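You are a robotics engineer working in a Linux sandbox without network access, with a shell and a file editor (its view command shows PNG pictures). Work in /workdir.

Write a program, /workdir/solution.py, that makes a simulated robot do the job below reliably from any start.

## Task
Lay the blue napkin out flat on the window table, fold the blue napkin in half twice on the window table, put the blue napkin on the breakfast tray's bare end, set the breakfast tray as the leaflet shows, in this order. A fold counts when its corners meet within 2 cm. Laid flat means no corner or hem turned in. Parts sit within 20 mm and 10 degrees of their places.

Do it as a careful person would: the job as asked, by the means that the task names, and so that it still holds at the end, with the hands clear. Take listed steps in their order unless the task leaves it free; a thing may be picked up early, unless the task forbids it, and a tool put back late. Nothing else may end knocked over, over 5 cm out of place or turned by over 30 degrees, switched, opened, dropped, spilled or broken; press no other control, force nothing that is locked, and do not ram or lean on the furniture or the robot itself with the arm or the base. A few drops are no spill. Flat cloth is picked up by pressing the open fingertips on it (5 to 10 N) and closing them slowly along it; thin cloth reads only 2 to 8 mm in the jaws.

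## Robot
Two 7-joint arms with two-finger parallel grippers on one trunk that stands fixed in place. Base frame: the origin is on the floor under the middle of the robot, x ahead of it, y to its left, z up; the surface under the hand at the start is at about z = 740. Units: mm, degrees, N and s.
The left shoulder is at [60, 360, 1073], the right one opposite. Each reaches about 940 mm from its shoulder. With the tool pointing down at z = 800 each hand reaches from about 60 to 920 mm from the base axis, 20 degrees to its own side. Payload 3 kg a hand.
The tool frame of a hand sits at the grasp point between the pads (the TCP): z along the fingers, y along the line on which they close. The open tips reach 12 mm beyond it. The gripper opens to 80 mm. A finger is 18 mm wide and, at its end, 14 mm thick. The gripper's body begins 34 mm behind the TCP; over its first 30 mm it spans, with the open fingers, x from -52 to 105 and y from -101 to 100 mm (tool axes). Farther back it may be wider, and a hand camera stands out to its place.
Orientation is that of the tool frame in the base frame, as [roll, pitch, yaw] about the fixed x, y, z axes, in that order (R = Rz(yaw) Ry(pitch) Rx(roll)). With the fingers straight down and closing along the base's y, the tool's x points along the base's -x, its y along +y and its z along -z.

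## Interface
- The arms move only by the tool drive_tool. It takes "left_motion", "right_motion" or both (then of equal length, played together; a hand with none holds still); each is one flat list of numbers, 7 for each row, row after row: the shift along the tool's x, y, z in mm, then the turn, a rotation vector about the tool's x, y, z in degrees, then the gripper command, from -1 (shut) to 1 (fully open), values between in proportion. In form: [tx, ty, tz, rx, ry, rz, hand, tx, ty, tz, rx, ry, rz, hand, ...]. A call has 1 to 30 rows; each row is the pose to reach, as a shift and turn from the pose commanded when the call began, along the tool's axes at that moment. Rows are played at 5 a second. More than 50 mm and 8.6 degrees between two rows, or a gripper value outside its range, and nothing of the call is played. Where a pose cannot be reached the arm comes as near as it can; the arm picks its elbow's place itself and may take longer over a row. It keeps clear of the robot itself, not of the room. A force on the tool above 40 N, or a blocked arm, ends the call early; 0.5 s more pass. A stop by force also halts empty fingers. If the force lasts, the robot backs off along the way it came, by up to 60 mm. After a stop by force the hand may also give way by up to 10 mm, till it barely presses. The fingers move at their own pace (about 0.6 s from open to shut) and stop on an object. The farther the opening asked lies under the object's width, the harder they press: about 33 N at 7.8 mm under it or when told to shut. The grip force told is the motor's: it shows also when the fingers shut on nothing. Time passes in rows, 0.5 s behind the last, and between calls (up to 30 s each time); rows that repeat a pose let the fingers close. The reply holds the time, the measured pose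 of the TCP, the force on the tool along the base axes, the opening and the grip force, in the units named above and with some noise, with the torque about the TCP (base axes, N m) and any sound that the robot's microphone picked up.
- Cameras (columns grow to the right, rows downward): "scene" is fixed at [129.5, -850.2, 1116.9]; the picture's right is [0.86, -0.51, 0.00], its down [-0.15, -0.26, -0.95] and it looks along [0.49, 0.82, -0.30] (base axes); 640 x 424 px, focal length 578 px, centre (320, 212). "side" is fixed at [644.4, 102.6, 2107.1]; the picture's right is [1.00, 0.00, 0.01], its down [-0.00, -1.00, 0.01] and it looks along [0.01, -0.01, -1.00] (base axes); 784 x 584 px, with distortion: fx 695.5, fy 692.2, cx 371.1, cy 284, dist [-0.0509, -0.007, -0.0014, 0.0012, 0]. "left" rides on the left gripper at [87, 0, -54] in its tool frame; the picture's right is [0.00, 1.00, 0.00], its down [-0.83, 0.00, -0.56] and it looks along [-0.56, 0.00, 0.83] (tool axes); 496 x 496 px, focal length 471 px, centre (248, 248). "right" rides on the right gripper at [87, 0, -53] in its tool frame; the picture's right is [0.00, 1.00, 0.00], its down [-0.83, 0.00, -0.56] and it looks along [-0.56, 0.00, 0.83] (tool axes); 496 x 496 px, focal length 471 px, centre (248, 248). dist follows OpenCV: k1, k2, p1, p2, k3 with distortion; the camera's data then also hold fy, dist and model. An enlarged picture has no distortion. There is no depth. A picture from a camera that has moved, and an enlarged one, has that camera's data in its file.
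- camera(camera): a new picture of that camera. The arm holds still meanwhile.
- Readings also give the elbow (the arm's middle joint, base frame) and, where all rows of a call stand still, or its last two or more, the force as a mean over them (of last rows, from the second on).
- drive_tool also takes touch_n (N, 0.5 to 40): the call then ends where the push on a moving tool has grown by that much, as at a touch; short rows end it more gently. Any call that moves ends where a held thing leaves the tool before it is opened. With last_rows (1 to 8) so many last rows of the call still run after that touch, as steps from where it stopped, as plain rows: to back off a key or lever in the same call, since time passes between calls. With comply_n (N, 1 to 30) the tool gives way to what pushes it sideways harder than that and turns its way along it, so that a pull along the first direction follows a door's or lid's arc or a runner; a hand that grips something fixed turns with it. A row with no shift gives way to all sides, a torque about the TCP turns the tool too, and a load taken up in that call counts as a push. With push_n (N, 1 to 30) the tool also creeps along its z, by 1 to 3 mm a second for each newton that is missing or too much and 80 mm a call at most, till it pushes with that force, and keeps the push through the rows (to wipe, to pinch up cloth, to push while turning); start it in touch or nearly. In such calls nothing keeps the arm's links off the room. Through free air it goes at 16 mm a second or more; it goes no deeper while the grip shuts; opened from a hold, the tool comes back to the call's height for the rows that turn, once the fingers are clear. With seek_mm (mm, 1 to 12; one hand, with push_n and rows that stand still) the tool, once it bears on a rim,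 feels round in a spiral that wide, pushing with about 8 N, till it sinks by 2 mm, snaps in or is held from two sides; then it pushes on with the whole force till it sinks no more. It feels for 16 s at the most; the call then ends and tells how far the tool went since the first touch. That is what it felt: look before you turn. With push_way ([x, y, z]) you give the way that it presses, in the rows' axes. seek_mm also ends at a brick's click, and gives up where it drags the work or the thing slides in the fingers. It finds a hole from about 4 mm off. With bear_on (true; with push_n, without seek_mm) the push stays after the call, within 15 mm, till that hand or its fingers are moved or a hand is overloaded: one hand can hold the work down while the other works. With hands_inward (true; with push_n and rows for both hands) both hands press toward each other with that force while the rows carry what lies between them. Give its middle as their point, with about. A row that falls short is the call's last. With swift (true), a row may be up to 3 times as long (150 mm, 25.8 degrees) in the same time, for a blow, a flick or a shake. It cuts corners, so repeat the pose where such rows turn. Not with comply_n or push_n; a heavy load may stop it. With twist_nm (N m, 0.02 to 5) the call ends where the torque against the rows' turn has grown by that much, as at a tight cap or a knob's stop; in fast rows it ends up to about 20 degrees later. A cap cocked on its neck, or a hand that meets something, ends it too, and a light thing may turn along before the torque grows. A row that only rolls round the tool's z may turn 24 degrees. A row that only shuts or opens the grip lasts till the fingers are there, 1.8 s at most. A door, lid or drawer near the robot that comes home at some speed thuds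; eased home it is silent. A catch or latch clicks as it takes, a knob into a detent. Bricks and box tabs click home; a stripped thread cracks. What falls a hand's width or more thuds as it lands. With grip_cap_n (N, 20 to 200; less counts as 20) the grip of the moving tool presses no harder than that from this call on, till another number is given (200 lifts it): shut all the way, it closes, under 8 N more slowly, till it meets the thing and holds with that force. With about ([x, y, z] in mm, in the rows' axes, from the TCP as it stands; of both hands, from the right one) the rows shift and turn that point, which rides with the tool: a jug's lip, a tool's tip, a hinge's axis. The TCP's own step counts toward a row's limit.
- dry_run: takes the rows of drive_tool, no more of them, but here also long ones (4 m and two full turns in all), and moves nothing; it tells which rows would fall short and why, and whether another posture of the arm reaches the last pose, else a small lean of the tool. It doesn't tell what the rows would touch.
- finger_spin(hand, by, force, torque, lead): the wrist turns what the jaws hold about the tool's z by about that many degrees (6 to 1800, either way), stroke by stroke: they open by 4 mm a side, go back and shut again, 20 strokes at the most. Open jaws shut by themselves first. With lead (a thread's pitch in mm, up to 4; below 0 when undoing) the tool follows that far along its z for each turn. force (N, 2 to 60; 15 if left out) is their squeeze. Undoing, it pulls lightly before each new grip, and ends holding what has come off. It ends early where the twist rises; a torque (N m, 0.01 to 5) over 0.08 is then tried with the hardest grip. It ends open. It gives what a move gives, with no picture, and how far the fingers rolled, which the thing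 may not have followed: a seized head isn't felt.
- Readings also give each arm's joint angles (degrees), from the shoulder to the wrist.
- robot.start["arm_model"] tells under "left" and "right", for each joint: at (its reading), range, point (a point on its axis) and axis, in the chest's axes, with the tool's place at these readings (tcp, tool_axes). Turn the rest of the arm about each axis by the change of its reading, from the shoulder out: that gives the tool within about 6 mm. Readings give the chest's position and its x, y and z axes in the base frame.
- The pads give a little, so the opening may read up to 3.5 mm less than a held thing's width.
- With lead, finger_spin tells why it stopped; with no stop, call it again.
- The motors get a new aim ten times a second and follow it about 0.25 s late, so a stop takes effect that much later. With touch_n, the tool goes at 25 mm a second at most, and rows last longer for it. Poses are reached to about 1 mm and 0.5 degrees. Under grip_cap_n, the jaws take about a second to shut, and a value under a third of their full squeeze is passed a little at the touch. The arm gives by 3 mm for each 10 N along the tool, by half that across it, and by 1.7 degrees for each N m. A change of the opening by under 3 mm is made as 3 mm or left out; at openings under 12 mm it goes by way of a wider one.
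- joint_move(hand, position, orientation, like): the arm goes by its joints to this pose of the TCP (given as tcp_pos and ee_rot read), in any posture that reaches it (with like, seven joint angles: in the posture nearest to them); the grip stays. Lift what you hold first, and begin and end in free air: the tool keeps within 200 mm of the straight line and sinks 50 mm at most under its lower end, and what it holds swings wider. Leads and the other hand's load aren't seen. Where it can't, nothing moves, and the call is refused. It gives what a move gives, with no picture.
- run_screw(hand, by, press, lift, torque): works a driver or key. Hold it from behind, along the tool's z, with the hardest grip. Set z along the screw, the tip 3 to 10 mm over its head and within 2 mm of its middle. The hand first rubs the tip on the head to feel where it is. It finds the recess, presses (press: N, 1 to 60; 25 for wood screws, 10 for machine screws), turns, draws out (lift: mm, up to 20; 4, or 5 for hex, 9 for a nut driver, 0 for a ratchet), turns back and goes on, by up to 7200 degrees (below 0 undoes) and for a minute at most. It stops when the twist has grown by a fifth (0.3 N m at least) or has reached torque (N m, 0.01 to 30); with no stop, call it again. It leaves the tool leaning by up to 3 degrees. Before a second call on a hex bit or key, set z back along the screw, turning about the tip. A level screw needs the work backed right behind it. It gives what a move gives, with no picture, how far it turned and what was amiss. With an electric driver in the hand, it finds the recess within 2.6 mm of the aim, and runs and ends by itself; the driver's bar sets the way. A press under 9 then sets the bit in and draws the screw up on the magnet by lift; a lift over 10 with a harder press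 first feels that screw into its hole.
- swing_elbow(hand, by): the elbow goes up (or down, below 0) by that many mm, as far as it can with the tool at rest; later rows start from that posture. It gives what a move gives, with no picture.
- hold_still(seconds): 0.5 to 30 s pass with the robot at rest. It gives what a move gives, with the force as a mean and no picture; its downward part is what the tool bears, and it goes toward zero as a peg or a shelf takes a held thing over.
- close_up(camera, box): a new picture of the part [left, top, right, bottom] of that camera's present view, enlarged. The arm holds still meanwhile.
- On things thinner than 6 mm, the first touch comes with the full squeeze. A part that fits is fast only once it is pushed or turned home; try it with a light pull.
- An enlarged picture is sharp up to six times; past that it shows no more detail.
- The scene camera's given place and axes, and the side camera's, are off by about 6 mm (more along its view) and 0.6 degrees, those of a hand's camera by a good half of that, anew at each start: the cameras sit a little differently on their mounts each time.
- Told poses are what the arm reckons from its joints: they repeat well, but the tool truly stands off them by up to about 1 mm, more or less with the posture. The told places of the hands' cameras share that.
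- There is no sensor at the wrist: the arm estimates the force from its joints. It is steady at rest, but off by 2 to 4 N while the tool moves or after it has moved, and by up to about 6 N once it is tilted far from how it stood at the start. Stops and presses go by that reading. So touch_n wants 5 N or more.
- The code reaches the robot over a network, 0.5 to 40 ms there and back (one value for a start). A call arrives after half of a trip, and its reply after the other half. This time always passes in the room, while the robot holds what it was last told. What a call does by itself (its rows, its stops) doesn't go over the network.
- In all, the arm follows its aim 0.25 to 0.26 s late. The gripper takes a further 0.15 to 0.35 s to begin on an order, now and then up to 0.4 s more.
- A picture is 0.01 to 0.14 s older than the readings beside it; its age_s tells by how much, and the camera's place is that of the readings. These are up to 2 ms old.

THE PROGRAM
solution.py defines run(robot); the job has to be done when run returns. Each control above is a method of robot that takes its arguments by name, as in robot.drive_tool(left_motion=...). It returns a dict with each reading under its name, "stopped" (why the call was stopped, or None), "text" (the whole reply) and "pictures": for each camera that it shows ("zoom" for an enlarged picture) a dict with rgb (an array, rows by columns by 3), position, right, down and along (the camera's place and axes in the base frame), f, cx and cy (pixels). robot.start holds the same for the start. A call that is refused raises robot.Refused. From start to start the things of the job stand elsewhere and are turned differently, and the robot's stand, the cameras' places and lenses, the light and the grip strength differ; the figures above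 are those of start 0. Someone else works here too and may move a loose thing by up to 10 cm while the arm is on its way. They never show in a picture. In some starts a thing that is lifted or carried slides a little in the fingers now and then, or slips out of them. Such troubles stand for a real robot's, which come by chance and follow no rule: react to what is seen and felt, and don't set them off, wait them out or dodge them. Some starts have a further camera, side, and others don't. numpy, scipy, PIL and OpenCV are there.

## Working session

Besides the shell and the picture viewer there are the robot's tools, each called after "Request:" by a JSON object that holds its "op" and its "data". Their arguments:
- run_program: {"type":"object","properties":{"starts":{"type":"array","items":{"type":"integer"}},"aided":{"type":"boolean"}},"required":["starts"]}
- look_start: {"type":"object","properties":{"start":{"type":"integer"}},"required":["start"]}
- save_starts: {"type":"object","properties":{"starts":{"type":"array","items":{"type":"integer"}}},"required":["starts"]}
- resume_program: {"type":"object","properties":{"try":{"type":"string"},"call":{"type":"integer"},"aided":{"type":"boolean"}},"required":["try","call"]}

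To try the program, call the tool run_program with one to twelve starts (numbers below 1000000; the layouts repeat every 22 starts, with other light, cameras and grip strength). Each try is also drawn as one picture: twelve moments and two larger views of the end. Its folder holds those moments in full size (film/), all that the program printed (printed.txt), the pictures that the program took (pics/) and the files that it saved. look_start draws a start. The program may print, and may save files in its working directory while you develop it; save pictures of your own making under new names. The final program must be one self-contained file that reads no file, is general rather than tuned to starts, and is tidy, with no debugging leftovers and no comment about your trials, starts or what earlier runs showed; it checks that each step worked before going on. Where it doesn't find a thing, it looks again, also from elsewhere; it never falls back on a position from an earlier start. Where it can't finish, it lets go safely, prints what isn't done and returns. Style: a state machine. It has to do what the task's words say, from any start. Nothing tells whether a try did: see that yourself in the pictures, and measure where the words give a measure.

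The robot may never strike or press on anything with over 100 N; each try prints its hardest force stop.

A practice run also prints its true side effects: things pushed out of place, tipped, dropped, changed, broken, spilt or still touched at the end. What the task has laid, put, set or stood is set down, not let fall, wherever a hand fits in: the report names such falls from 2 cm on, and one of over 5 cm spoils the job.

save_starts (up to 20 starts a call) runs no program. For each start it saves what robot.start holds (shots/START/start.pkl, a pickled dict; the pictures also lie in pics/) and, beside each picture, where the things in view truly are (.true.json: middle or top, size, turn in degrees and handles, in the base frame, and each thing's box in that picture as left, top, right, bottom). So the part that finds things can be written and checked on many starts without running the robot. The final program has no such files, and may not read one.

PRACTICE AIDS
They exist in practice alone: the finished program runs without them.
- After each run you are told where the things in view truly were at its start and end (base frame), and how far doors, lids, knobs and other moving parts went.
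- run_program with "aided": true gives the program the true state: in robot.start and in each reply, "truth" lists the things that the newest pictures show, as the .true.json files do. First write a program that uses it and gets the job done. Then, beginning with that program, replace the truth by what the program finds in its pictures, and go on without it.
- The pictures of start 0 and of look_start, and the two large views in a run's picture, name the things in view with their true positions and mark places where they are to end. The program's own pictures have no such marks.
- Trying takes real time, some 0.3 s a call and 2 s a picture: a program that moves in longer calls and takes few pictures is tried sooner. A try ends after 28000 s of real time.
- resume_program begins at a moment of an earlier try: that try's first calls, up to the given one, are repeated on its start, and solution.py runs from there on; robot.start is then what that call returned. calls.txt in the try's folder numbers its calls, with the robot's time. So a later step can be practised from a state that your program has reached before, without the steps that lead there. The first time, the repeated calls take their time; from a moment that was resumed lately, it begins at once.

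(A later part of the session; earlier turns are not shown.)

```bash
cd /workdir && cat src/f_drape.py
```

```text
# ---------------------------------------------------------------- handling the napkin

class Pair:
    """Both hands as they hold the napkin, to be moved as one."""

    def __init__(self, arms, slack):
        self.poses = {hand: arms.pose(hand) for hand in HANDS}
        left, right = (self.poses[hand].p for hand in HANDS)
        self.middle, self.span = (left + right) / 2, norm(left - right) - slack
        self.angle = 90 + wrap(azimuth(left - right) - 90)

    def station(self, middle, angle=90.0, lean=0.0):
        """Their poses about a new middle, with the line between them turned to `angle`."""
        spread = heading(angle) * min(16.0, max(0.0, 270 - self.span) / 4)
        return {hand: Pose(middle + at(heading(angle) * SIDE[hand] * self.span / 2, 0), pose.yaw + angle - self.angle,
                           vec(lean, 0) - SIDE[hand] * spread) for hand, pose in self.poses.items()}

    def swing(self, height, middle, angle=90.0, lean=0.0):
        """The stations that rise to `height` over the table and then lead to that middle and angle."""
        start = at(self.middle, TABLE + height)
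        return [self.station(start + (middle - start) * t, self.angle + (angle - self.angle) * t, lean * t)
                for t in np.linspace(0, 1, 7)]


class Clamp:
    """One hand or both as they hold the napkin's near hem by its faces, the cameras outward."""

    OVERHANG = 31.0

    def __init__(self, draper, hands, width):
        self.draper, self.hands = draper, hands
        self.half = (width / 2 - 15) * (len(hands) - 1)
        self.spread = np.clip((135 - self.half) / 2, 0, 16) * (len(hands) - 1)
        self.standoff = 18 + self.spread / 8

    def station(self, x, z, tilt):
        """Their poses `x` from the table's edge and `z` over its top, the fingers tilted ahead by `tilt`."""
        upright = {hand: Pose((0, 0, 0), -90 * SIDE[hand], (0, -SIDE[hand] * self.spread)) for hand in self.hands}
        return {hand: Pose.from_axes(self.draper.point(x, SIDE[hand] * self.half, z), Pose.swing((tilt, 0)) @ pose.axes, pose.yaw)
                for hand, pose in upright.items()}


class Draper:
    """Pinches, lays out, folds and carries the napkin."""

    PRESS = 8.0
    JAWS, INSET = 48.0, 11.0

    def __init__(self, workplace):
        self.place, self.arms = workplace, workplace.arms

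    def point(self, x, y, z):
        """A point given from the table's front edge, the middle of its free part and its top."""
        return vec(self.place.edge + x, self.place.lane + y, TABLE + z)

    def outline(self, hand, z=TABLE + 1):
        place, view = self.place, self.arms.look(hand)
        if BOWL in place.things:
            bowl = place.things[BOWL]
            view.hide(bowl.place + 1.25 * (bowl.points() - bowl.place))
        outline = Outline(view, (place.edge - 3, place.middle - 270), (place.far + 30, place.tray.high[1] + 20), z)
        keep(outline, view) #D
        return outline

    def overview(self):
        """The napkin's outline, seen from over the free part of the table or else from over the tray."""
        self.place.withdraw(*HANDS, left=Pose(self.point(15, 10, 380)))
        try:
            outline = self.outline("left")
            if not self.place.tray.covers(outline.points.mean(0)):
                return outline
        except Setback:
            pass
        return self.tray_view()

    def tray_view(self):
        self.place.withdraw(*HANDS)
        return self.outline("left", Tray.FLOOR + 3)

    def watch(self):
        """The right hand's view of what trails from the left hand."""
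        self.place.withdraw("right", right=Pose(self.point(15, -30, 360)))
        return self.outline("right")

    def stances(self, hand, point, closing, opening, turn=0.0):
        """The poses, best first and with their costs, in which level fingertips close along `closing`
        at the point, and from which the hand can still turn by `turn` degrees."""
        arms, place, found = self.arms, self.place, []
        bearing = arms.bearing(hand, point)
        for yaw, slant in itertools.product(azimuth(closing) + np.arange(-450, 451, 180), np.arange(-40, 41, 4)):
            pose = Pose(at(point, place.floor(point) + 15), yaw, heading(yaw) * slant)
            pressed = pose.moved(6 * pose.axes[:, 2])
            if arms.reachable(hand, pressed) and all(arms.can_roll(hand, Pose(pose.p, yaw + turn + play)) for play in (-15, 15)):
                room = place.clearance(pose, np.linspace(0, opening, 3), place.others())
                if room > 4:
                    roll = abs(yaw + turn / 2 - bearing + 45 * SIDE[hand])
                    found.append((max(0, 14 - room) ** 2 / 14 + 0.005 * slant ** 2 + 0.01 * roll, pose))
        return sorted(found, key=lambda choice: choice[0])

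    def best_pair(self, lefts, rights):
        """The cheapest of the stances of both hands that keep clear of each other, or None."""
        for (_, left), (_, right) in sorted(itertools.product(lefts, rights), key=lambda pair: pair[0][0] + pair[1][0]):
            if self.arms.apart(left, right):
                return {"left": left, "right": right}
        return None

    def touch_down(self, poses, opening, force):
        arms = self.arms
        self.place.approach({hand: pose.raised(50) for hand, pose in poses.items()}, opening)
        arms.move({hand: [pose] for hand, pose in poses.items()}, speed=150)
        if any(norm(arms.pose(hand).p - pose.p) > 9 for hand, pose in poses.items()):
            raise Setback("a hand has not come down on the napkin")
        for rows in (4, 3):
            arms.grip(list(poses), [opening] * rows, push_n=force)
            if min(arms.force(hand)[2] for hand in poses) > force - 2:
                break

    def pinch(self, poses, opening, toward=None, force=PRESS):
        """Presses the open fingertips on the cloth and shuts them; with `toward`, the finger on that
        side stays where it is. Tells whether all the hands hold cloth."""
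        arms = self.arms
        self.touch_down(poses, opening, force)
        widths = np.linspace(opening, 0, 5)[1:]
        shifts = {hand: at(toward[hand], 0) if toward else np.zeros(3) for hand in poses}
        rows = {hand: [arms.pose(hand).moved(shifts[hand] * (opening - width) / 2) for width in widths] for hand in poses}
        arms.play(rows, {hand: list(widths) for hand in poses}, push_n=force)
        arms.move({hand: [arms.pose(hand).raised(25)] for hand in poses}, speed=120, ease=0)
        log('pinched', opening, hands(), cloth()) #D
        return self.holds(*poses)

    def holds(self, *hands):
        return all(self.arms.opening[hand] == 0 and self.arms.width(hand) > 0.6 for hand in hands)

    def carry(self, stations, speed=200.0, ease=1, dwell=0):
        """Takes the napkin through the stations, each a pose for every hand that holds it."""
        arms, hands = self.arms, list(stations[0])
        rows = arms.rows_along({hand: [station[hand] for station in stations] for hand in hands}, speed, ease)
        rows = {hand: poses + poses[-1:] * dwell for hand, poses in rows.items()}
        for _ in range(3):
            stop = arms.play(rows, {hand: [0] * len(rows[hand]) for hand in hands})
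            if not self.holds(*hands):
                raise Setback("the napkin has slipped out")
            if not stop:
                return
            reached = np.argmin([norm(pose.p - arms.pose(hands[0]).p) for pose in rows[hands[0]]])
            rows = {hand: poses[reached:] for hand, poses in rows.items()}
        raise Setback(f"the napkin has not come along: {stop}")

    def let_go(self, *hands, opening=40):
        self.arms.grip(hands, [opening / 2, opening])
        self.arms.move({hand: [self.arms.pose(hand).raised(60)] for hand in hands})

    def put_down(self):
        """Lays down whatever the hands still hold, on the free part of the table."""
        arms, holder = self.arms, next((hand for hand in HANDS if self.holds(hand)), None)
        if holder is None:
            return
        here = arms.pose(holder)
        if here.p[2] < TABLE + 60 and here.p[0] > self.place.edge + 20:
            self.let_go(*HANDS)
            return
        arms.grip([OTHER[holder]], [40])
        self.place.withdraw(OTHER[holder])
        route = [Pose(self.point(310, 50 * SIDE[holder], 45), -30 * SIDE[holder])]
        if here.p[0] < self.place.edge + 200:
            route = [here.placed(at(here.p, TABLE + 420)), Pose(self.point(40, 0, 400), route[0].yaw)] + route
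        arms.move({holder: route})
        self.let_go(holder)

    def pinch_point(self, spot):
        return spot.point + spot.inward * (self.INSET + self.JAWS / 2)

    def pinch_rim(self, hand, spots, turn=0.0):
        """Pinches the rim at the first of the spots that the hand can get at; gives that spot,
        or None after a miss."""
        other = self.arms.pose(OTHER[hand])
        for spot in spots:
            for _, pose in self.stances(hand, self.pinch_point(spot), spot.inward, self.JAWS, turn):
                if self.arms.apart(pose, other):
                    return spot if self.pinch({hand: pose}, self.JAWS, {hand: spot.inward}) else None
        raise Setback("no place on the napkin's rim can be pinched")

    def draw_out(self, twist):
        """Hangs the napkin from the left hand and draws it over the table's edge, so that a corner trails."""
        self.place.withdraw("right")
        here = self.arms.pose("left")
        route = [here.raised(100), Pose(self.point(95, 0, 470), (here.yaw + twist - 90) / 2, (15, -10)),
                 Pose(self.point(-75, -20, 455), twist - 90), Pose(self.point(-75, -20, 290), twist - 90),
                 Pose(self.point(135, 0, 270), twist - 70), Pose(self.point(326, 215, 135), -40, (10, -25))]
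        self.carry([{"left": pose} for pose in route[:2]], ease=2)
        self.carry([{"left": pose} for pose in route[2:]])

    def trailing_tip(self, outline):
        """The point of the outline farthest from the left hand, and its distance."""
        held = self.arms.pose("left").p
        offsets = outline.points - held[:2]
        tip = outline.points[np.argmax(np.hypot(*offsets.T) * (offsets @ vec(0.6, 0.8) < 0))]
        return tip, norm(at(tip, TABLE) - held)

    def side_spots(self, outline, tip):
        """Spots on the hems that run from the trailing corner, those farthest up first."""
        held = self.arms.pose("left").p[:2]
        right_side, choices = -across(unit(held - tip)), []
        for hem in outline.hems():
            start, end = sorted((hem.left, hem.right), key=lambda point: norm(point - tip))
            along = unit(end - start)
            if norm(start - tip) < 35:
                choices += [(reach + 40 * (along @ right_side > 0), Spot(start + along * reach + hem.inward * 10, -along))
                            for reach in np.arange(hem.length - 5, 85, -30)]
        rim = outline.rim[outline.sure]
        for point in rim[np.abs(np.hypot(*(rim - tip).T) - 75) < 0.7]:
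            aside, inward = (point - tip) @ right_side, outline.spot(point, 18).inward
            back = across(inward) * np.sign(across(inward) @ (tip - point))
            choices.append((abs(aside) + 15 * (aside > 0), Spot(point + inward * 11 - back * 33, back)))
        return [spot for _, spot in sorted(choices, key=lambda choice: -choice[0]) if spot.point[0] > self.place.edge + 20]

    def open_up(self):
        """Draws the napkin over the table's edge with both hands and lets go with the right, so that
        a neighbour of the corner in the left hand trails."""
        arms, pair = self.arms, Pair(self.arms, slack=8)
        self.carry(pair.swing(130, self.point(60, 0, 310)), ease=2, dwell=1)
        end = pair.station(self.point(296, 0, 75), lean=15)
        self.carry([pair.station(self.point(x, 0, z)) for x, z in ((-45, 300), (-45, 80), (110, 75))] + [end], 180)
        log('opened', hands(), cloth()) #D
        arms.grip(["right"], [20, 40])
        left = Pose(end["left"].p + vec(5, 20, 35), end["left"].yaw, (10, -28))
        arms.move({"right": [arms.pose("right").raised(70)], "left": [left]})

    def neighbour_spots(self, outline):
        """The tips that may be corners next to the one in the left hand, the likeliest first."""
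        held = self.arms.pose("left").p
        tips = [(abs(norm(at(tip.point, TABLE) - held) - 285), tip) for tip in outline.tips()
                if tip.point[0] < held[0] - 110 and outline.wedge(tip.point)[0] < 130]
        log('neighbours', [(I(t.point), round(norm(at(t.point, TABLE) - held))) for _, t in tips]) #D
        return [tip for miss, tip in sorted(tips, key=lambda choice: choice[0]) if miss < 60]

    def take_hem(self, outline, hem):
        """Pinches both ends of the near or the far hem, at a corner along its diagonal if that can be
        done; tells whether the hands can get at them."""
        along, choices, inward = unit(hem.left - hem.right), {hand: [] for hand in HANDS}, {}
        shares = (1.0, 0.5, 0.0) if hem.length > 280 else (0.4, 0.0)
        for (hand, end), share in itertools.product(zip(HANDS, (hem.left, hem.right)), shares):
            slant = share * np.clip((180 - outline.wedge(end)[0]) / 90, 0, 1)
            spot = Spot(end - along * SIDE[hand] * 13 * (1 - slant), unit(hem.inward - along * SIDE[hand] * slant))
            for cost, pose in self.stances(hand, self.pinch_point(spot), spot.inward, self.JAWS, wrap(90 - azimuth(along))):
                choices[hand].append((cost + 4 * (1 - share), pose))
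                inward[pose] = spot.inward
        poses = self.best_pair(*choices.values())
        if poses and not self.pinch(poses, self.JAWS, {hand: inward[pose] for hand, pose in poses.items()}):
            raise Setback("the pinch has missed the napkin")
        return bool(poses)

    def hang(self, middle, lean):
        """Lifts the napkin with both hands and draws them apart till the hem between them is all but taut."""
        arms, pair, pulls = self.arms, Pair(self.arms, slack=14), []
        self.carry(pair.swing(130, middle, lean=lean), ease=2)
        while pair.span < CLOTH - 30 and not (len(pulls) > 1 and pulls[-1] - min(pulls) > 2.5):
            pair.span += 10
            self.carry([pair.station(middle, lean=lean)], ease=0, dwell=2)
            pulls.append((arms.force("right")[1] - arms.force("left")[1]) / 2)
        pair.span -= 8
        log('taut', round(pair.span), np.round(pulls, 1), hands(), cloth()) #D
        return pair

    def lay_away(self):
        """Draws the napkin by its far hem over the table's edge and lays it down."""
        pair = self.hang(self.point(110, 0, 345), 0)
        self.carry([pair.station(self.point(x, 0, z)) for x, z in ((-55, 335), (-55, 170), (125, 100), (303, 28))], speed=170)
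        log('laid away', hands(), cloth()) #D
        self.let_go(*HANDS)

    def lay_toward(self):
        """Lays the napkin from the far side, and leaves the held hem hanging over the table's edge."""
        pair = self.hang(self.point(200, 0, 345), 15)
        self.carry([pair.station(self.point(x, 0, z), lean=lean) for x, z, lean in
                    ((346, 330, 38), (341, 295, 38), (91, 55, 10), (-19, 28, 0))], speed=150)
        log('laid toward', hands(), cloth()) #D
        self.let_go(*HANDS)

    def slide(self, hem):
        """Presses on the napkin near its far hem and draws it from the table's edge to the middle."""
        arms, place, choices, ways = self.arms, self.place, {hand: [] for hand in HANDS}, {}
        along, middle = unit(hem.left - hem.right), (hem.left + hem.right) / 2
        for hand, depth, angle in itertools.product(HANDS, (50, 80, 110), range(0, 180, 20)):
            aside = SIDE[hand] * min(hem.length / 2 - 12, 120)
            goal = self.point(CLOTH + 17 - depth, aside, 0)
            way = at(goal[:2] - middle - along * aside - hem.inward * depth, 0)
            for cost, pose in self.stances(hand, goal, heading(angle), 0)[:3]:
                if all(place.clearance(pose.moved(-way * t), [0], place.others()) > 5 for t in (0.3, 0.6, 1)):
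                    choices[hand].append((cost + depth / 15, pose))
                    ways[pose] = way
        ends = self.best_pair(*choices.values())
        if ends is None:
            raise Setback("the hands cannot get at the napkin's far hem")
        log('slide', [I([*(p.p - ways[p]), p.yaw, *p.lean]) for p in ends.values()]) #D
        self.touch_down({hand: end.moved(-ways[end]) for hand, end in ends.items()}, 0, 10)
        count = int(max(norm(ways[end]) for end in ends.values()) / 14) + 1
        rows = {hand: [arms.pose(hand).moved(ways[end] * (i + 1) / count) for i in range(count)] for hand, end in ends.items()}
        arms.play(rows, dict.fromkeys(HANDS, [0] * count), push_n=10)
        log('slid', hands(), cloth()) #D
        arms.move({hand: [arms.pose(hand).raised(50)] for hand in HANDS})

    def smooth(self, sheet, index):
        """One hand holds the near hem down while the other strokes along it, out over a corner that is turned over."""
        arms, corner = self.arms, sheet.corners[index]
        hand = "left" if corner[1] > sheet.centre[1] else "right"
        anchor, outward = OTHER[hand], across(sheet.along) * SIDE[hand]
        end, length = corner + sheet.along * 20 - outward * 4, 1.5 * sheet.cuts[index] + 35
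        way = at(outward * length, 0)
        stances = {hand: [(cost, pose.moved(-way)) for cost, pose in self.stances(hand, end, sheet.along, 0)],
                   anchor: self.stances(anchor, end - outward * (CLOTH - 20), sheet.along, 0)}
        poses = self.best_pair(stances["left"], stances["right"])
        if poses is None:
            raise Setback("the hands cannot get at the napkin's corner")
        self.touch_down(poses, 0, 4)
        arms.grip([anchor], [0] * 5, push_n=16, bear_on=True)
        here = arms.pose(hand)
        arms.play({hand: [here.moved(way * t) for t in np.linspace(0, 1, 13)[1:]]}, {hand: [0] * 12}, push_n=4)
        log('stroked', hands(), cloth()) #D
        for lifted in (hand, anchor):
            arms.move({lifted: [arms.pose(lifted).raised(50)]})

    def shove(self, sheet, spots, goal, angle):
        """Presses fingertips on the napkin, at `spots` given in its own axes from its middle, then slides
        the middle to `goal` and turns it by `angle`. A single hand does so with open jaws."""
        arms, place, opening = self.arms, self.place, 80 * (len(spots) == 1)

        def course(hand, end, count):
            return [Pose(at(sheet.centre + (goal - sheet.centre) * t + spin(angle * t)[:2, :2] @ (spots[hand] @ sheet.axes), end.p[2]),
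                         end.yaw - angle * (1 - t), end.lean) for t in np.linspace(0, 1, count)]

        def feasible(hand, end):
            return all(arms.reachable(hand, pose.moved(6 * pose.axes[:, 2])) and place.clearance(pose, [opening], place.others()) > 4
                       for pose in course(hand, end, 4)[:-1])

        choices = []
        for hand, spot in spots.items():
            point = goal + spin(angle)[:2, :2] @ (spot @ sheet.axes)
            stances = [stance for way in range(0, 180, 90 if opening else 30)
                       for stance in self.stances(hand, point, heading(way), opening, -angle)[:6]]
            choices.append([(cost, course(hand, end, 4)) for cost, end in stances if feasible(hand, end)])
        for choice in sorted(itertools.product(*choices), key=lambda choice: sum(cost for cost, _ in choice)):
            courses = dict(zip(spots, (poses for _, poses in choice)))
            if opening or all(map(arms.apart, *courses.values())):
                break
        else:
            raise Setback("the hands cannot get at the napkin")
        log('shove', [I([*c[0].p, c[0].yaw, *c[0].lean]) for c in courses.values()]) #D
        self.touch_down({hand: poses[0] for hand, poses in courses.items()}, opening, self.PRESS)
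        count = 2 + int(max(abs(angle) / 6.5, *(norm(poses[-1].p - poses[0].p) / 11 for poses in courses.values())))
        rows = {hand: [pose.moved(arms.pose(hand).p - poses[0].p) for pose in course(hand, poses[-1], count + 1)[1:]]
                for hand, poses in courses.items()}
        arms.play(rows, dict.fromkeys(spots, [opening] * count), push_n=self.PRESS)
        log('shoved', hands(), cloth()) #D
        arms.move({hand: [arms.pose(hand).raised(50)] for hand in spots})

    def turn(self, sheet):
        """Turns the strip till its length points away from the robot."""
        spots = {"left": vec(-50, 95), "right": vec(50, -95)}
        self.shove(sheet, spots, self.point(178, 0, 0)[:2], -90 - azimuth(sheet.along))

    def clamp(self, sheet, hands):
        """Slides the near hem out over the table's edge, scoops it up with the lower fingers and takes it
        by its faces: at its ends with two hands, at its middle with one."""
        arms, (length, width) = self.arms, sheet.size
        spots = {hand: vec(Clamp.OVERHANG + 25 - length / 2, SIDE[hand] * 110) for hand in HANDS} if width > 250 else {
            "left": vec(Clamp.OVERHANG + 30 - length / 2, 0)}
        self.shove(sheet, spots, self.point(length / 2 - Clamp.OVERHANG, 0, 0)[:2], -azimuth(sheet.along))
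        clamp = Clamp(self, hands, width)

        def route(*stops):
            return {hand: [clamp.station(*stop)[hand] for stop in stops] for hand in hands}

        self.place.approach(clamp.station(-60, 80, 40), 44)
        x = -clamp.standoff
        if arms.move(route((-55, -12, 85), (x, -12, 85)), speed=150) or arms.move(
                route((x - 3, -2, 85), (x - 10, 10, 85), (x - 14, 23, 85), (x, 23, 85)), speed=50, ease=0):
            raise Setback("a hand has met something at the table's edge")
        widths = np.array([44, 36, 27, 18, 9, 0, 0])
        arms.play(route(*((x, 2 + width / 2, 85) for width in widths[:-1])), dict.fromkeys(hands, widths[1:]))
        log('clamped', globals()['hands'](), cloth()) #D
        if not self.holds(*hands):
            raise Setback("the jaws have missed the hem")
        return clamp

    def unclamp(self, *hands):
        """Lifts the upper fingers off the hem and draws the lower ones out from under it."""
        arms, poses = self.arms, {hand: self.arms.pose(hand) for hand in hands}
        upward = {hand: pose.axes[:, 1] * np.sign(pose.axes[2, 1]) for hand, pose in poses.items()}
        arms.play({hand: [poses[hand].moved(upward[hand] * rise) for rise in (0, 4, 8, 10)] for hand in hands},
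                  dict.fromkeys(hands, [14, 20, 20, 20]))
        arms.move({hand: [arms.pose(hand).moved(shift) for shift in (vec(-40, 0, 14), vec(-55, 0, 80))] for hand in hands}, speed=120)

    def see_corner(self, hand, expected):
        """The near corner of the layer that lies on the table, on that hand's side."""
        view, outward = self.arms.look(hand), vec(-1, SIDE[hand])
        middle = expected - 20 * outward
        outline = Outline(view, (self.place.edge - 1, middle[1] - 65), middle + 65, TABLE + 1)
        keep(outline, view) #D
        corner = outline.points[np.argmax(outline.points @ outward)]
        inside = outline.points[np.abs(outline.points - corner).max(1) < 45]
        log('corner', hand, I(corner), 'expected', I(expected), 'box', I(outward * (inside * outward).max(0)), 'wedge', round(outline.wedge(corner)[0])) #D
        return corner

    def fold(self, sheet):
        """Lifts the napkin by its near hem, draws it over the table's edge till half of it lies on the
        table, and brings the held corners back onto the lying ones."""
        clamp = self.clamp(sheet, HANDS)
        self.carry([clamp.station(*stop) for stop in ((-10, 40, 70), (30, 190, 35), (40, 345, 0))], ease=2)
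        self.carry([clamp.station(x, z, 0) for x, z in ((-55, 335), (-55, 170), (100, 140), (240, 155))], 170)
        log('dragged', hands(), cloth()) #D
        self.carry([clamp.station(185, 138, 0), clamp.station(100, 85, -18)], 110)
        log('over', hands(), cloth()) #D
        corners = [self.see_corner(hand, self.point(18, SIDE[hand] * sheet.size[1] / 2, 0)[:2]) for hand in HANDS]
        aside = np.mean(corners, 0)[1] - self.place.lane
        self.carry([{hand: clamp.station(corner[0] - self.place.edge + 11, 22, 50)[hand].moved(vec(0, aside, 0))
                     for hand, corner in zip(HANDS, corners)}], 90)
        log('back', hands(), cloth()) #D
        self.unclamp(*HANDS)

    def shift(self, sheet, goal):
        """Carries the folded napkin by its near hem and lays it on the tray with its middle at `goal`."""
        clamp = self.clamp(sheet, ["left"])
        self.carry([clamp.station(*stop) for stop in ((-10, 35, 70), (40, 130, 50), (90, 195, 35))], 120)
        near = at(goal - vec(sheet.size[0] / 2, 0), Tray.FLOOR) - self.point(0, 0, 0)
        stations = [{"left": clamp.station(x, z, 35)["left"].moved(near)} for x, z in ((168, 185), (162, 140), (88, 85), (22, 24))]
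        self.carry(stations[:1], 150, dwell=2)
        self.carry(stations[1:], 100)
        log('shift laid', hands(), cloth()) #D
        self.unclamp("left")
```

```bash
cd /workdir && cat src/h_job.py src/c_cloth.py
```

```text
# ---------------------------------------------------------------- the job

class Job:
    """A state machine: each state is a method that acts, checks the result and gives the next state.
    After a setback it goes on with `self.recovery`."""

    MOST_VISITS = 60

    def __init__(self, robot):
        self.arms = Arms(robot)
        self.place = Workplace(self.arms)
        self.draper = Draper(self.place)
        self.refusal = robot.Refused
        self.visits = Counter()
        self.recovery = self.survey
        self.outline = self.sheet = self.tip = None
        self.folds = self.stalls = self.slides = self.strokes = self.tries = self.best_area = 0

    def run(self, state):
        while state:
            name = state.__name__
            self.visits[name] += 1
            if self.visits[name] > self.MOST_VISITS:
                return self.give_up()
            if dev_stop(self, name): return #D
            try:
                state = state()
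            except (Setback, self.refusal) as trouble:
                log('SETBACK', trouble, hands()) #D
                print(f"{name}: {trouble}")
                state = self.recovery

    def survey(self):
        arms, place = self.arms, self.place
        arms.move({hand: [place.lookout(hand)] for hand in HANDS})
        for hand in HANDS:
            arms.calibrate(hand)
        place.see_edge(place.see_tray())
        place.withdraw(*HANDS)
        for hand in HANDS:
            arms.calibrate(hand)
        place.see_edge(place.see_tray())
        place.see_crockery("right", *place.board_area(), [BOWL, CUP, EGG, POT, LID])
        log('survey edge', place.edge, 'mid', round(place.middle), 'lane', round(place.lane)) #D
        self.recovery = self.release_napkin
        return self.inspect_napkin

    # ------------------------------------------------------------ napkin

    def inspect_napkin(self):
        self.outline = self.draper.overview()
        return self.judge_napkin

    def inspect_tray(self):
        self.outline = self.draper.tray_view()
        return self.judge_napkin

    def judge_napkin(self):
        sheet = self.sheet = Sheet(self.outline)
        log('TRAY' if self.place.tray.covers(sheet.centre) else f'LOOK {self.folds}', sheet_text(sheet), cloth()) #D
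        if self.folds == 2 and sheet.is_square():
            return self.settle_napkin if self.place.tray.covers(sheet.centre) else self.move_napkin
        if self.folds == 1 and sheet.is_strip():
            return self.fold_again if sheet.size[0] > sheet.size[1] else self.turn_strip
        self.folds = 0
        if self.outline.points[:, 0].min() < self.place.edge and self.slides < 2:
            return self.slide_napkin
        if sheet.is_flat():
            return self.fold_once
        if sheet.size.min() < CLOTH - 15:
            return self.take_hem
        near, far = sheet.cuts[[0, 3]].max(), sheet.cuts[[1, 2]].max()
        if far > 11:
            self.tip = sheet.corners[3 if sheet.cuts[1] > sheet.cuts[2] else 0]
            return self.take_corner
        return self.smooth_corner if 11 < near < 60 and self.strokes < 2 else self.take_hem

    def slide_napkin(self):
        self.slides += 1
        far = [hem for hem in self.outline.hems() if hem.inward[0] < -0.8 and hem.length > 225]
        if not far:
            return self.take_hem
        self.draper.slide(far[0])
        return self.inspect_napkin

    def smooth_corner(self):
        self.strokes += 1
        self.draper.smooth(self.sheet, max((0, 3), key=lambda index: self.sheet.cuts[index]))
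        return self.inspect_napkin

    def take_hem(self):
        """Lifting the napkin by a hem frees what is turned in on the opposite side."""
        area = len(self.outline.points)
        self.stalls = 0 if area > 1.02 * self.best_area else self.stalls + 1
        self.best_area = max(area, self.best_area)
        hems = [hem for hem in self.outline.hems()
                if hem.length > 200 and abs(hem.inward[0]) > 0.77 and min(hem.left[0], hem.right[0]) > self.place.edge]
        hems.sort(key=lambda hem: -hem.length + 12 * hem.inward[0])
        log('hems', [(round(h.length), round(azimuth(h.inward))) for h in hems], 'stalls', self.stalls) #D
        if self.stalls < 2 and area > 0.55 * CLOTH ** 2:
            for hem in hems[::-1] if self.stalls else hems:
                if self.draper.take_hem(self.outline, hem):
                    return self.lay_toward if hem.inward[0] > 0 else self.lay_away
        return self.take_corner

    def take_corner(self):
        """Takes the tip that is known to be a corner, or else the likeliest tips in turn."""
        spots = self.outline.tips() + [Spot(self.outline.points.mean(0) + vec(0, 30), vec(0, -1))]
        if self.tip is None:
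            first = (self.visits["take_corner"] - 1) % min(3, len(spots))
            spots = spots[first:] + spots[:first]
        else:
            spots.sort(key=lambda spot: norm(spot.point - self.tip) > 45)
        self.tries = self.stalls = self.best_area = 0
        if not self.draper.pinch_rim("left", spots):
            raise Setback("the pinch has missed the napkin")
        return self.draw_out

    def draw_out(self):
        """A napkin that hangs from a corner is long, and the opposite corner trails. If that lies
        doubled, the napkin is drawn again with a twist."""
        from_corner = self.tip is not None
        self.draper.draw_out((0, 65, -55)[self.tries])
        self.outline = self.draper.watch()
        self.tip, length = self.draper.trailing_tip(self.outline)
        spots = self.draper.side_spots(self.outline, self.tip)
        doubled = self.outline.wedge(self.tip, 100)[0] < 70
        spread = bool(spots) and norm(spots[0].point - self.tip) > 140 and not doubled
        log('drawn span', round(length), 'wedge', round(self.outline.wedge(self.tip, 100)[0]), 'side', round(norm(spots[0].point - self.tip)) if spots else 0, hands(), cloth()) #D
        self.tries += 1
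        if length < (322 if from_corner and (doubled or self.tries > 1) else 352):
            return self.release_napkin
        if not spread and self.tries < 3:
            return self.draw_out
        self.tries = 0
        return self.take_side if spread or (length > 352 and not doubled) else self.release_napkin

    def take_side(self):
        spot = self.draper.pinch_rim("right", self.draper.side_spots(self.outline, self.tip), turn=45)
        if spot is None:
            self.outline = self.draper.watch()
            return self.again(self.take_side)
        log('side', round(norm(spot.point - self.tip)), I(spot.point)) #D
        self.tries, self.tip = 0, None
        self.draper.open_up()
        return self.take_neighbour

    def take_neighbour(self):
        if self.draper.pinch_rim("right", self.draper.neighbour_spots(self.draper.watch()), turn=50):
            return self.lay_toward
        return self.again(self.take_neighbour)

    def again(self, state):
        self.tries += 1
        return state if self.tries < 3 else self.release_napkin

    def lay_toward(self):
        self.slides = self.strokes = 0
        self.draper.lay_toward()
        return self.inspect_napkin

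    def lay_away(self):
        self.slides = self.strokes = 0
        self.draper.lay_away()
        return self.inspect_napkin

    def release_napkin(self):
        self.draper.put_down()
        return self.inspect_napkin

    def fold_once(self):
        self.draper.fold(self.sheet)
        self.folds = 1
        return self.inspect_napkin

    def turn_strip(self):
        self.draper.turn(self.sheet)
        return self.inspect_napkin

    def fold_again(self):
        self.draper.fold(self.sheet)
        self.folds = 2
        return self.inspect_napkin

    def bare_end(self):
        return self.place.tray.point((-72, 0))

    def move_napkin(self):
        self.draper.shift(self.sheet, self.bare_end())
        return self.inspect_tray

    def settle_napkin(self):
        angle = azimuth(self.place.tray.along) - azimuth(self.sheet.along)
        if norm(self.sheet.centre - self.bare_end()) < 9 and abs(angle) < 5:
            return None
        self.draper.shove(self.sheet, {"left": vec(0, 0)}, self.bare_end(), angle)
        return self.inspect_tray


def run(robot):
    job = Job(robot)
    job.run(job.survey)


# ---------------------------------------------------------------- seeing the napkin

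CLOTH = 325.0
Spot = namedtuple("Spot", "point inward")


class Hem(namedtuple("Hem", "left right inward")):
    """A straight stretch of the napkin's rim; its ends are named as seen from the robot."""

    @property
    def length(self):
        return norm(self.left - self.right)


class Outline(TopView):
    """The napkin's outline on a level surface."""

    def __init__(self, view, low, high, z):
        super().__init__(view, low, high, z)
        smooth = cv2.GaussianBlur(view.rgb.astype(np.float32), (0, 0), 0.8)
        self.blueness = self.sample((smooth[..., 2] - smooth[..., 0]) / (smooth.sum(2) + 30))
        values = self.blueness[self.seen]
        if (values > 0.08).sum() < 1500 or (values < 0).sum() < 1500:
            raise Setback("the napkin is not in sight")
        level = np.clip((np.percentile(values[values > 0.08], 70) + np.median(values[values < 0])) / 2, 0.01, 0.09)
        blue = cv2.morphologyEx(((self.blueness > level) & self.seen).astype(np.uint8), cv2.MORPH_OPEN, disc(2))
        joined = cv2.morphologyEx(np.pad(blue, 20), cv2.MORPH_CLOSE, disc(15))[20:-20, 20:-20]
        self.mask = ndimage.binary_fill_holes(largest_patch(joined))
        self.points = self.xy[self.mask]
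        if len(self.points) < 2500:
            raise Setback("the napkin is not in sight")
        self.contour = cv2.findContours(self.mask.astype(np.uint8), cv2.RETR_EXTERNAL, cv2.CHAIN_APPROX_NONE)[0][0]
        self.rim = self.contour[:, 0, ::-1] + self.low
        clear = cv2.erode(np.pad(self.seen.astype(np.uint8), 1), disc(4))[1:-1, 1:-1]
        self.sure = self.value(clear, self.rim) > 0

    def wedge(self, tip, radius=24.0):
        """The outline's angle at a point of its rim, and the direction into the cloth."""
        offsets = self.points - tip
        near = offsets[np.hypot(*offsets.T) < radius]
        return 360 * len(near) / (np.pi * radius ** 2), unit(near.mean(0) if len(near) else offsets.mean(0))

    def spot(self, point, radius=24.0):
        return Spot(point, self.wedge(point, radius)[1])

    def tips(self):
        """The outline's tips, those most like a corner first."""
        kernel = disc(22).astype(np.float32)
        share = cv2.filter2D(self.mask.astype(np.float32), -1, kernel / kernel.sum(), borderType=cv2.BORDER_CONSTANT)
        rim = self.rim[self.sure]
        angles, found = 360 * self.value(share, rim), []
        for i in np.argsort(angles):
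            if angles[i] < 150 and all(norm(rim[i] - rim[j]) > 35 for j in found):
                found.append(i)
        return [self.spot(rim[i]) for i in sorted(found, key=lambda i: abs(angles[i] - 75))]

    def hems(self):
        """The straight stretches of the rim that run with the napkin's stripes, the longest first."""
        slopes = (cv2.Sobel(self.blueness, cv2.CV_32F, 0, 1) + 1j * cv2.Sobel(self.blueness, cv2.CV_32F, 1, 0))[self.mask]
        vertices = cv2.approxPolyDP(self.contour, 5, True)[:, 0, ::-1] + self.low
        found = []
        for a, b in zip(vertices, np.roll(vertices, -1, 0)):
            if norm(b - a) < 70:
                continue
            run = np.array([a, (a + b) / 2, b])
            for _ in range(2):
                middle = run.mean(0)
                along = np.linalg.svd(run - middle, full_matrices=False)[2][0]
                beside = np.abs((self.rim - middle) @ across(along))
                start = np.argmin(np.hypot(*(self.rim - middle).T))
                order = np.roll(np.arange(len(beside)), -start)
                close = (beside < 9)[order] & self.sure[order]
                run = self.rim[order[np.minimum.accumulate(close) | np.minimum.accumulate(close[::-1])[::-1]]]
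                if len(run) < 50:
                    break
            else:
                inward = across(along) * np.sign(self.wedge(self.rim[start])[1] @ across(along))
                along = across(inward) * (1 if inward[0] > 0 else -1)
                reach, inset = (run - middle) @ along, (run - middle) @ inward
                depth, place = (self.points - middle) @ inward, (self.points - middle) @ along
                band = slopes[(depth > 8) & (depth < 70) & (place > reach.min() + 8) & (place < reach.max() - 8)]
                band = band / complex(*along)
                with_stripes = (band ** 4 / (np.abs(band) ** 2 + 1e-9)).real.sum() / ((np.abs(band) ** 2).sum() + 1e-9)
                if with_stripes > 0.45:
                    found.append(Hem(run[np.argmax(reach - 0.5 * inset)], run[np.argmin(reach + 0.5 * inset)], inward))
        found.sort(key=lambda hem: -hem.length)
        return [hem for i, hem in enumerate(found) if all(hem.inward @ other.inward < 0.95 for other in found[:i])]


class Sheet:
    """The rectangle that the napkin covers: `along` is its axis nearest to x, `size` its usual
    extents along and across that axis and `span` its greatest."""

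    def __init__(self, outline):
        box = cv2.boxPoints(cv2.minAreaRect(outline.points.astype(np.float32))).astype(float)
        self.along = heading(wrap(azimuth(box[1] - box[0]), 90))
        self.axes = np.array([self.along, across(self.along)])
        self.local = outline.points @ self.axes.T
        self.bounds = np.array([self.extent(axis, self.local) for axis in (0, 1)])
        self.centre, self.size = self.bounds.mean(1) @ self.axes, self.bounds[:, 1] - self.bounds[:, 0] + 1
        self.span = np.ptp(self.local, axis=0) + 1
        self.whole = bool(outline.sure.mean() > 0.98)
        rim = outline.rim @ self.axes.T
        self.dent = float(np.minimum(rim - self.bounds[:, 0], self.bounds[:, 1] - rim).min(1).max())
        ways = np.array([(-1, -1), (1, -1), (1, 1), (-1, 1)])
        corners = [outline.points[np.argmax(self.local @ way)] for way in ways]
        self.corners = self.centre + (ways * self.size / 2) @ self.axes
        self.cuts = vec(*((self.corners[i] - corners[i]) @ unit(ways[i] @ self.axes) for i in range(4)))
        self.sides = [norm(corners[i] - corners[i - 1]) for i in range(4)]
        self.diagonals = [norm(corners[i] - corners[i + 2]) for i in range(2)]

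    @staticmethod
    def extent(axis, local):
        """Where most lines of points along that axis begin and end."""
        lines = np.round(local[:, 1 - axis]).astype(int)
        return vec(*(np.median(extreme(local[:, axis], lines, np.unique(lines))) for extreme in (ndimage.minimum, ndimage.maximum)))

    def middle_of(self, side):
        """The middle of the left (1) or the right (-1) edge."""
        x = self.extent(0, self.local[np.abs(self.local[:, 1] - self.bounds[1, int(side > 0)]) < 55]).mean()
        y = self.extent(1, self.local[np.abs(self.local[:, 0] - x) < 45])[int(side > 0)]
        return vec(x, y) @ self.axes

    def is_flat(self):
        return (self.whole and self.size.min() > CLOTH - 10 and min(self.sides) > CLOTH - 18 and self.dent < 14
                and self.cuts.max() < 11 and np.ptp(self.diagonals) < 18)

    def is_strip(self):
        return (self.whole and (np.sort(self.size) > (CLOTH / 2 - 12, CLOTH - 20)).all()
                and (np.sort(self.span) < (CLOTH / 2 + 25, CLOTH + 30)).all())

    def is_square(self):
        return self.whole and self.size.min() > CLOTH / 2 - 14 and self.span.max() < CLOTH / 2 + 35
```

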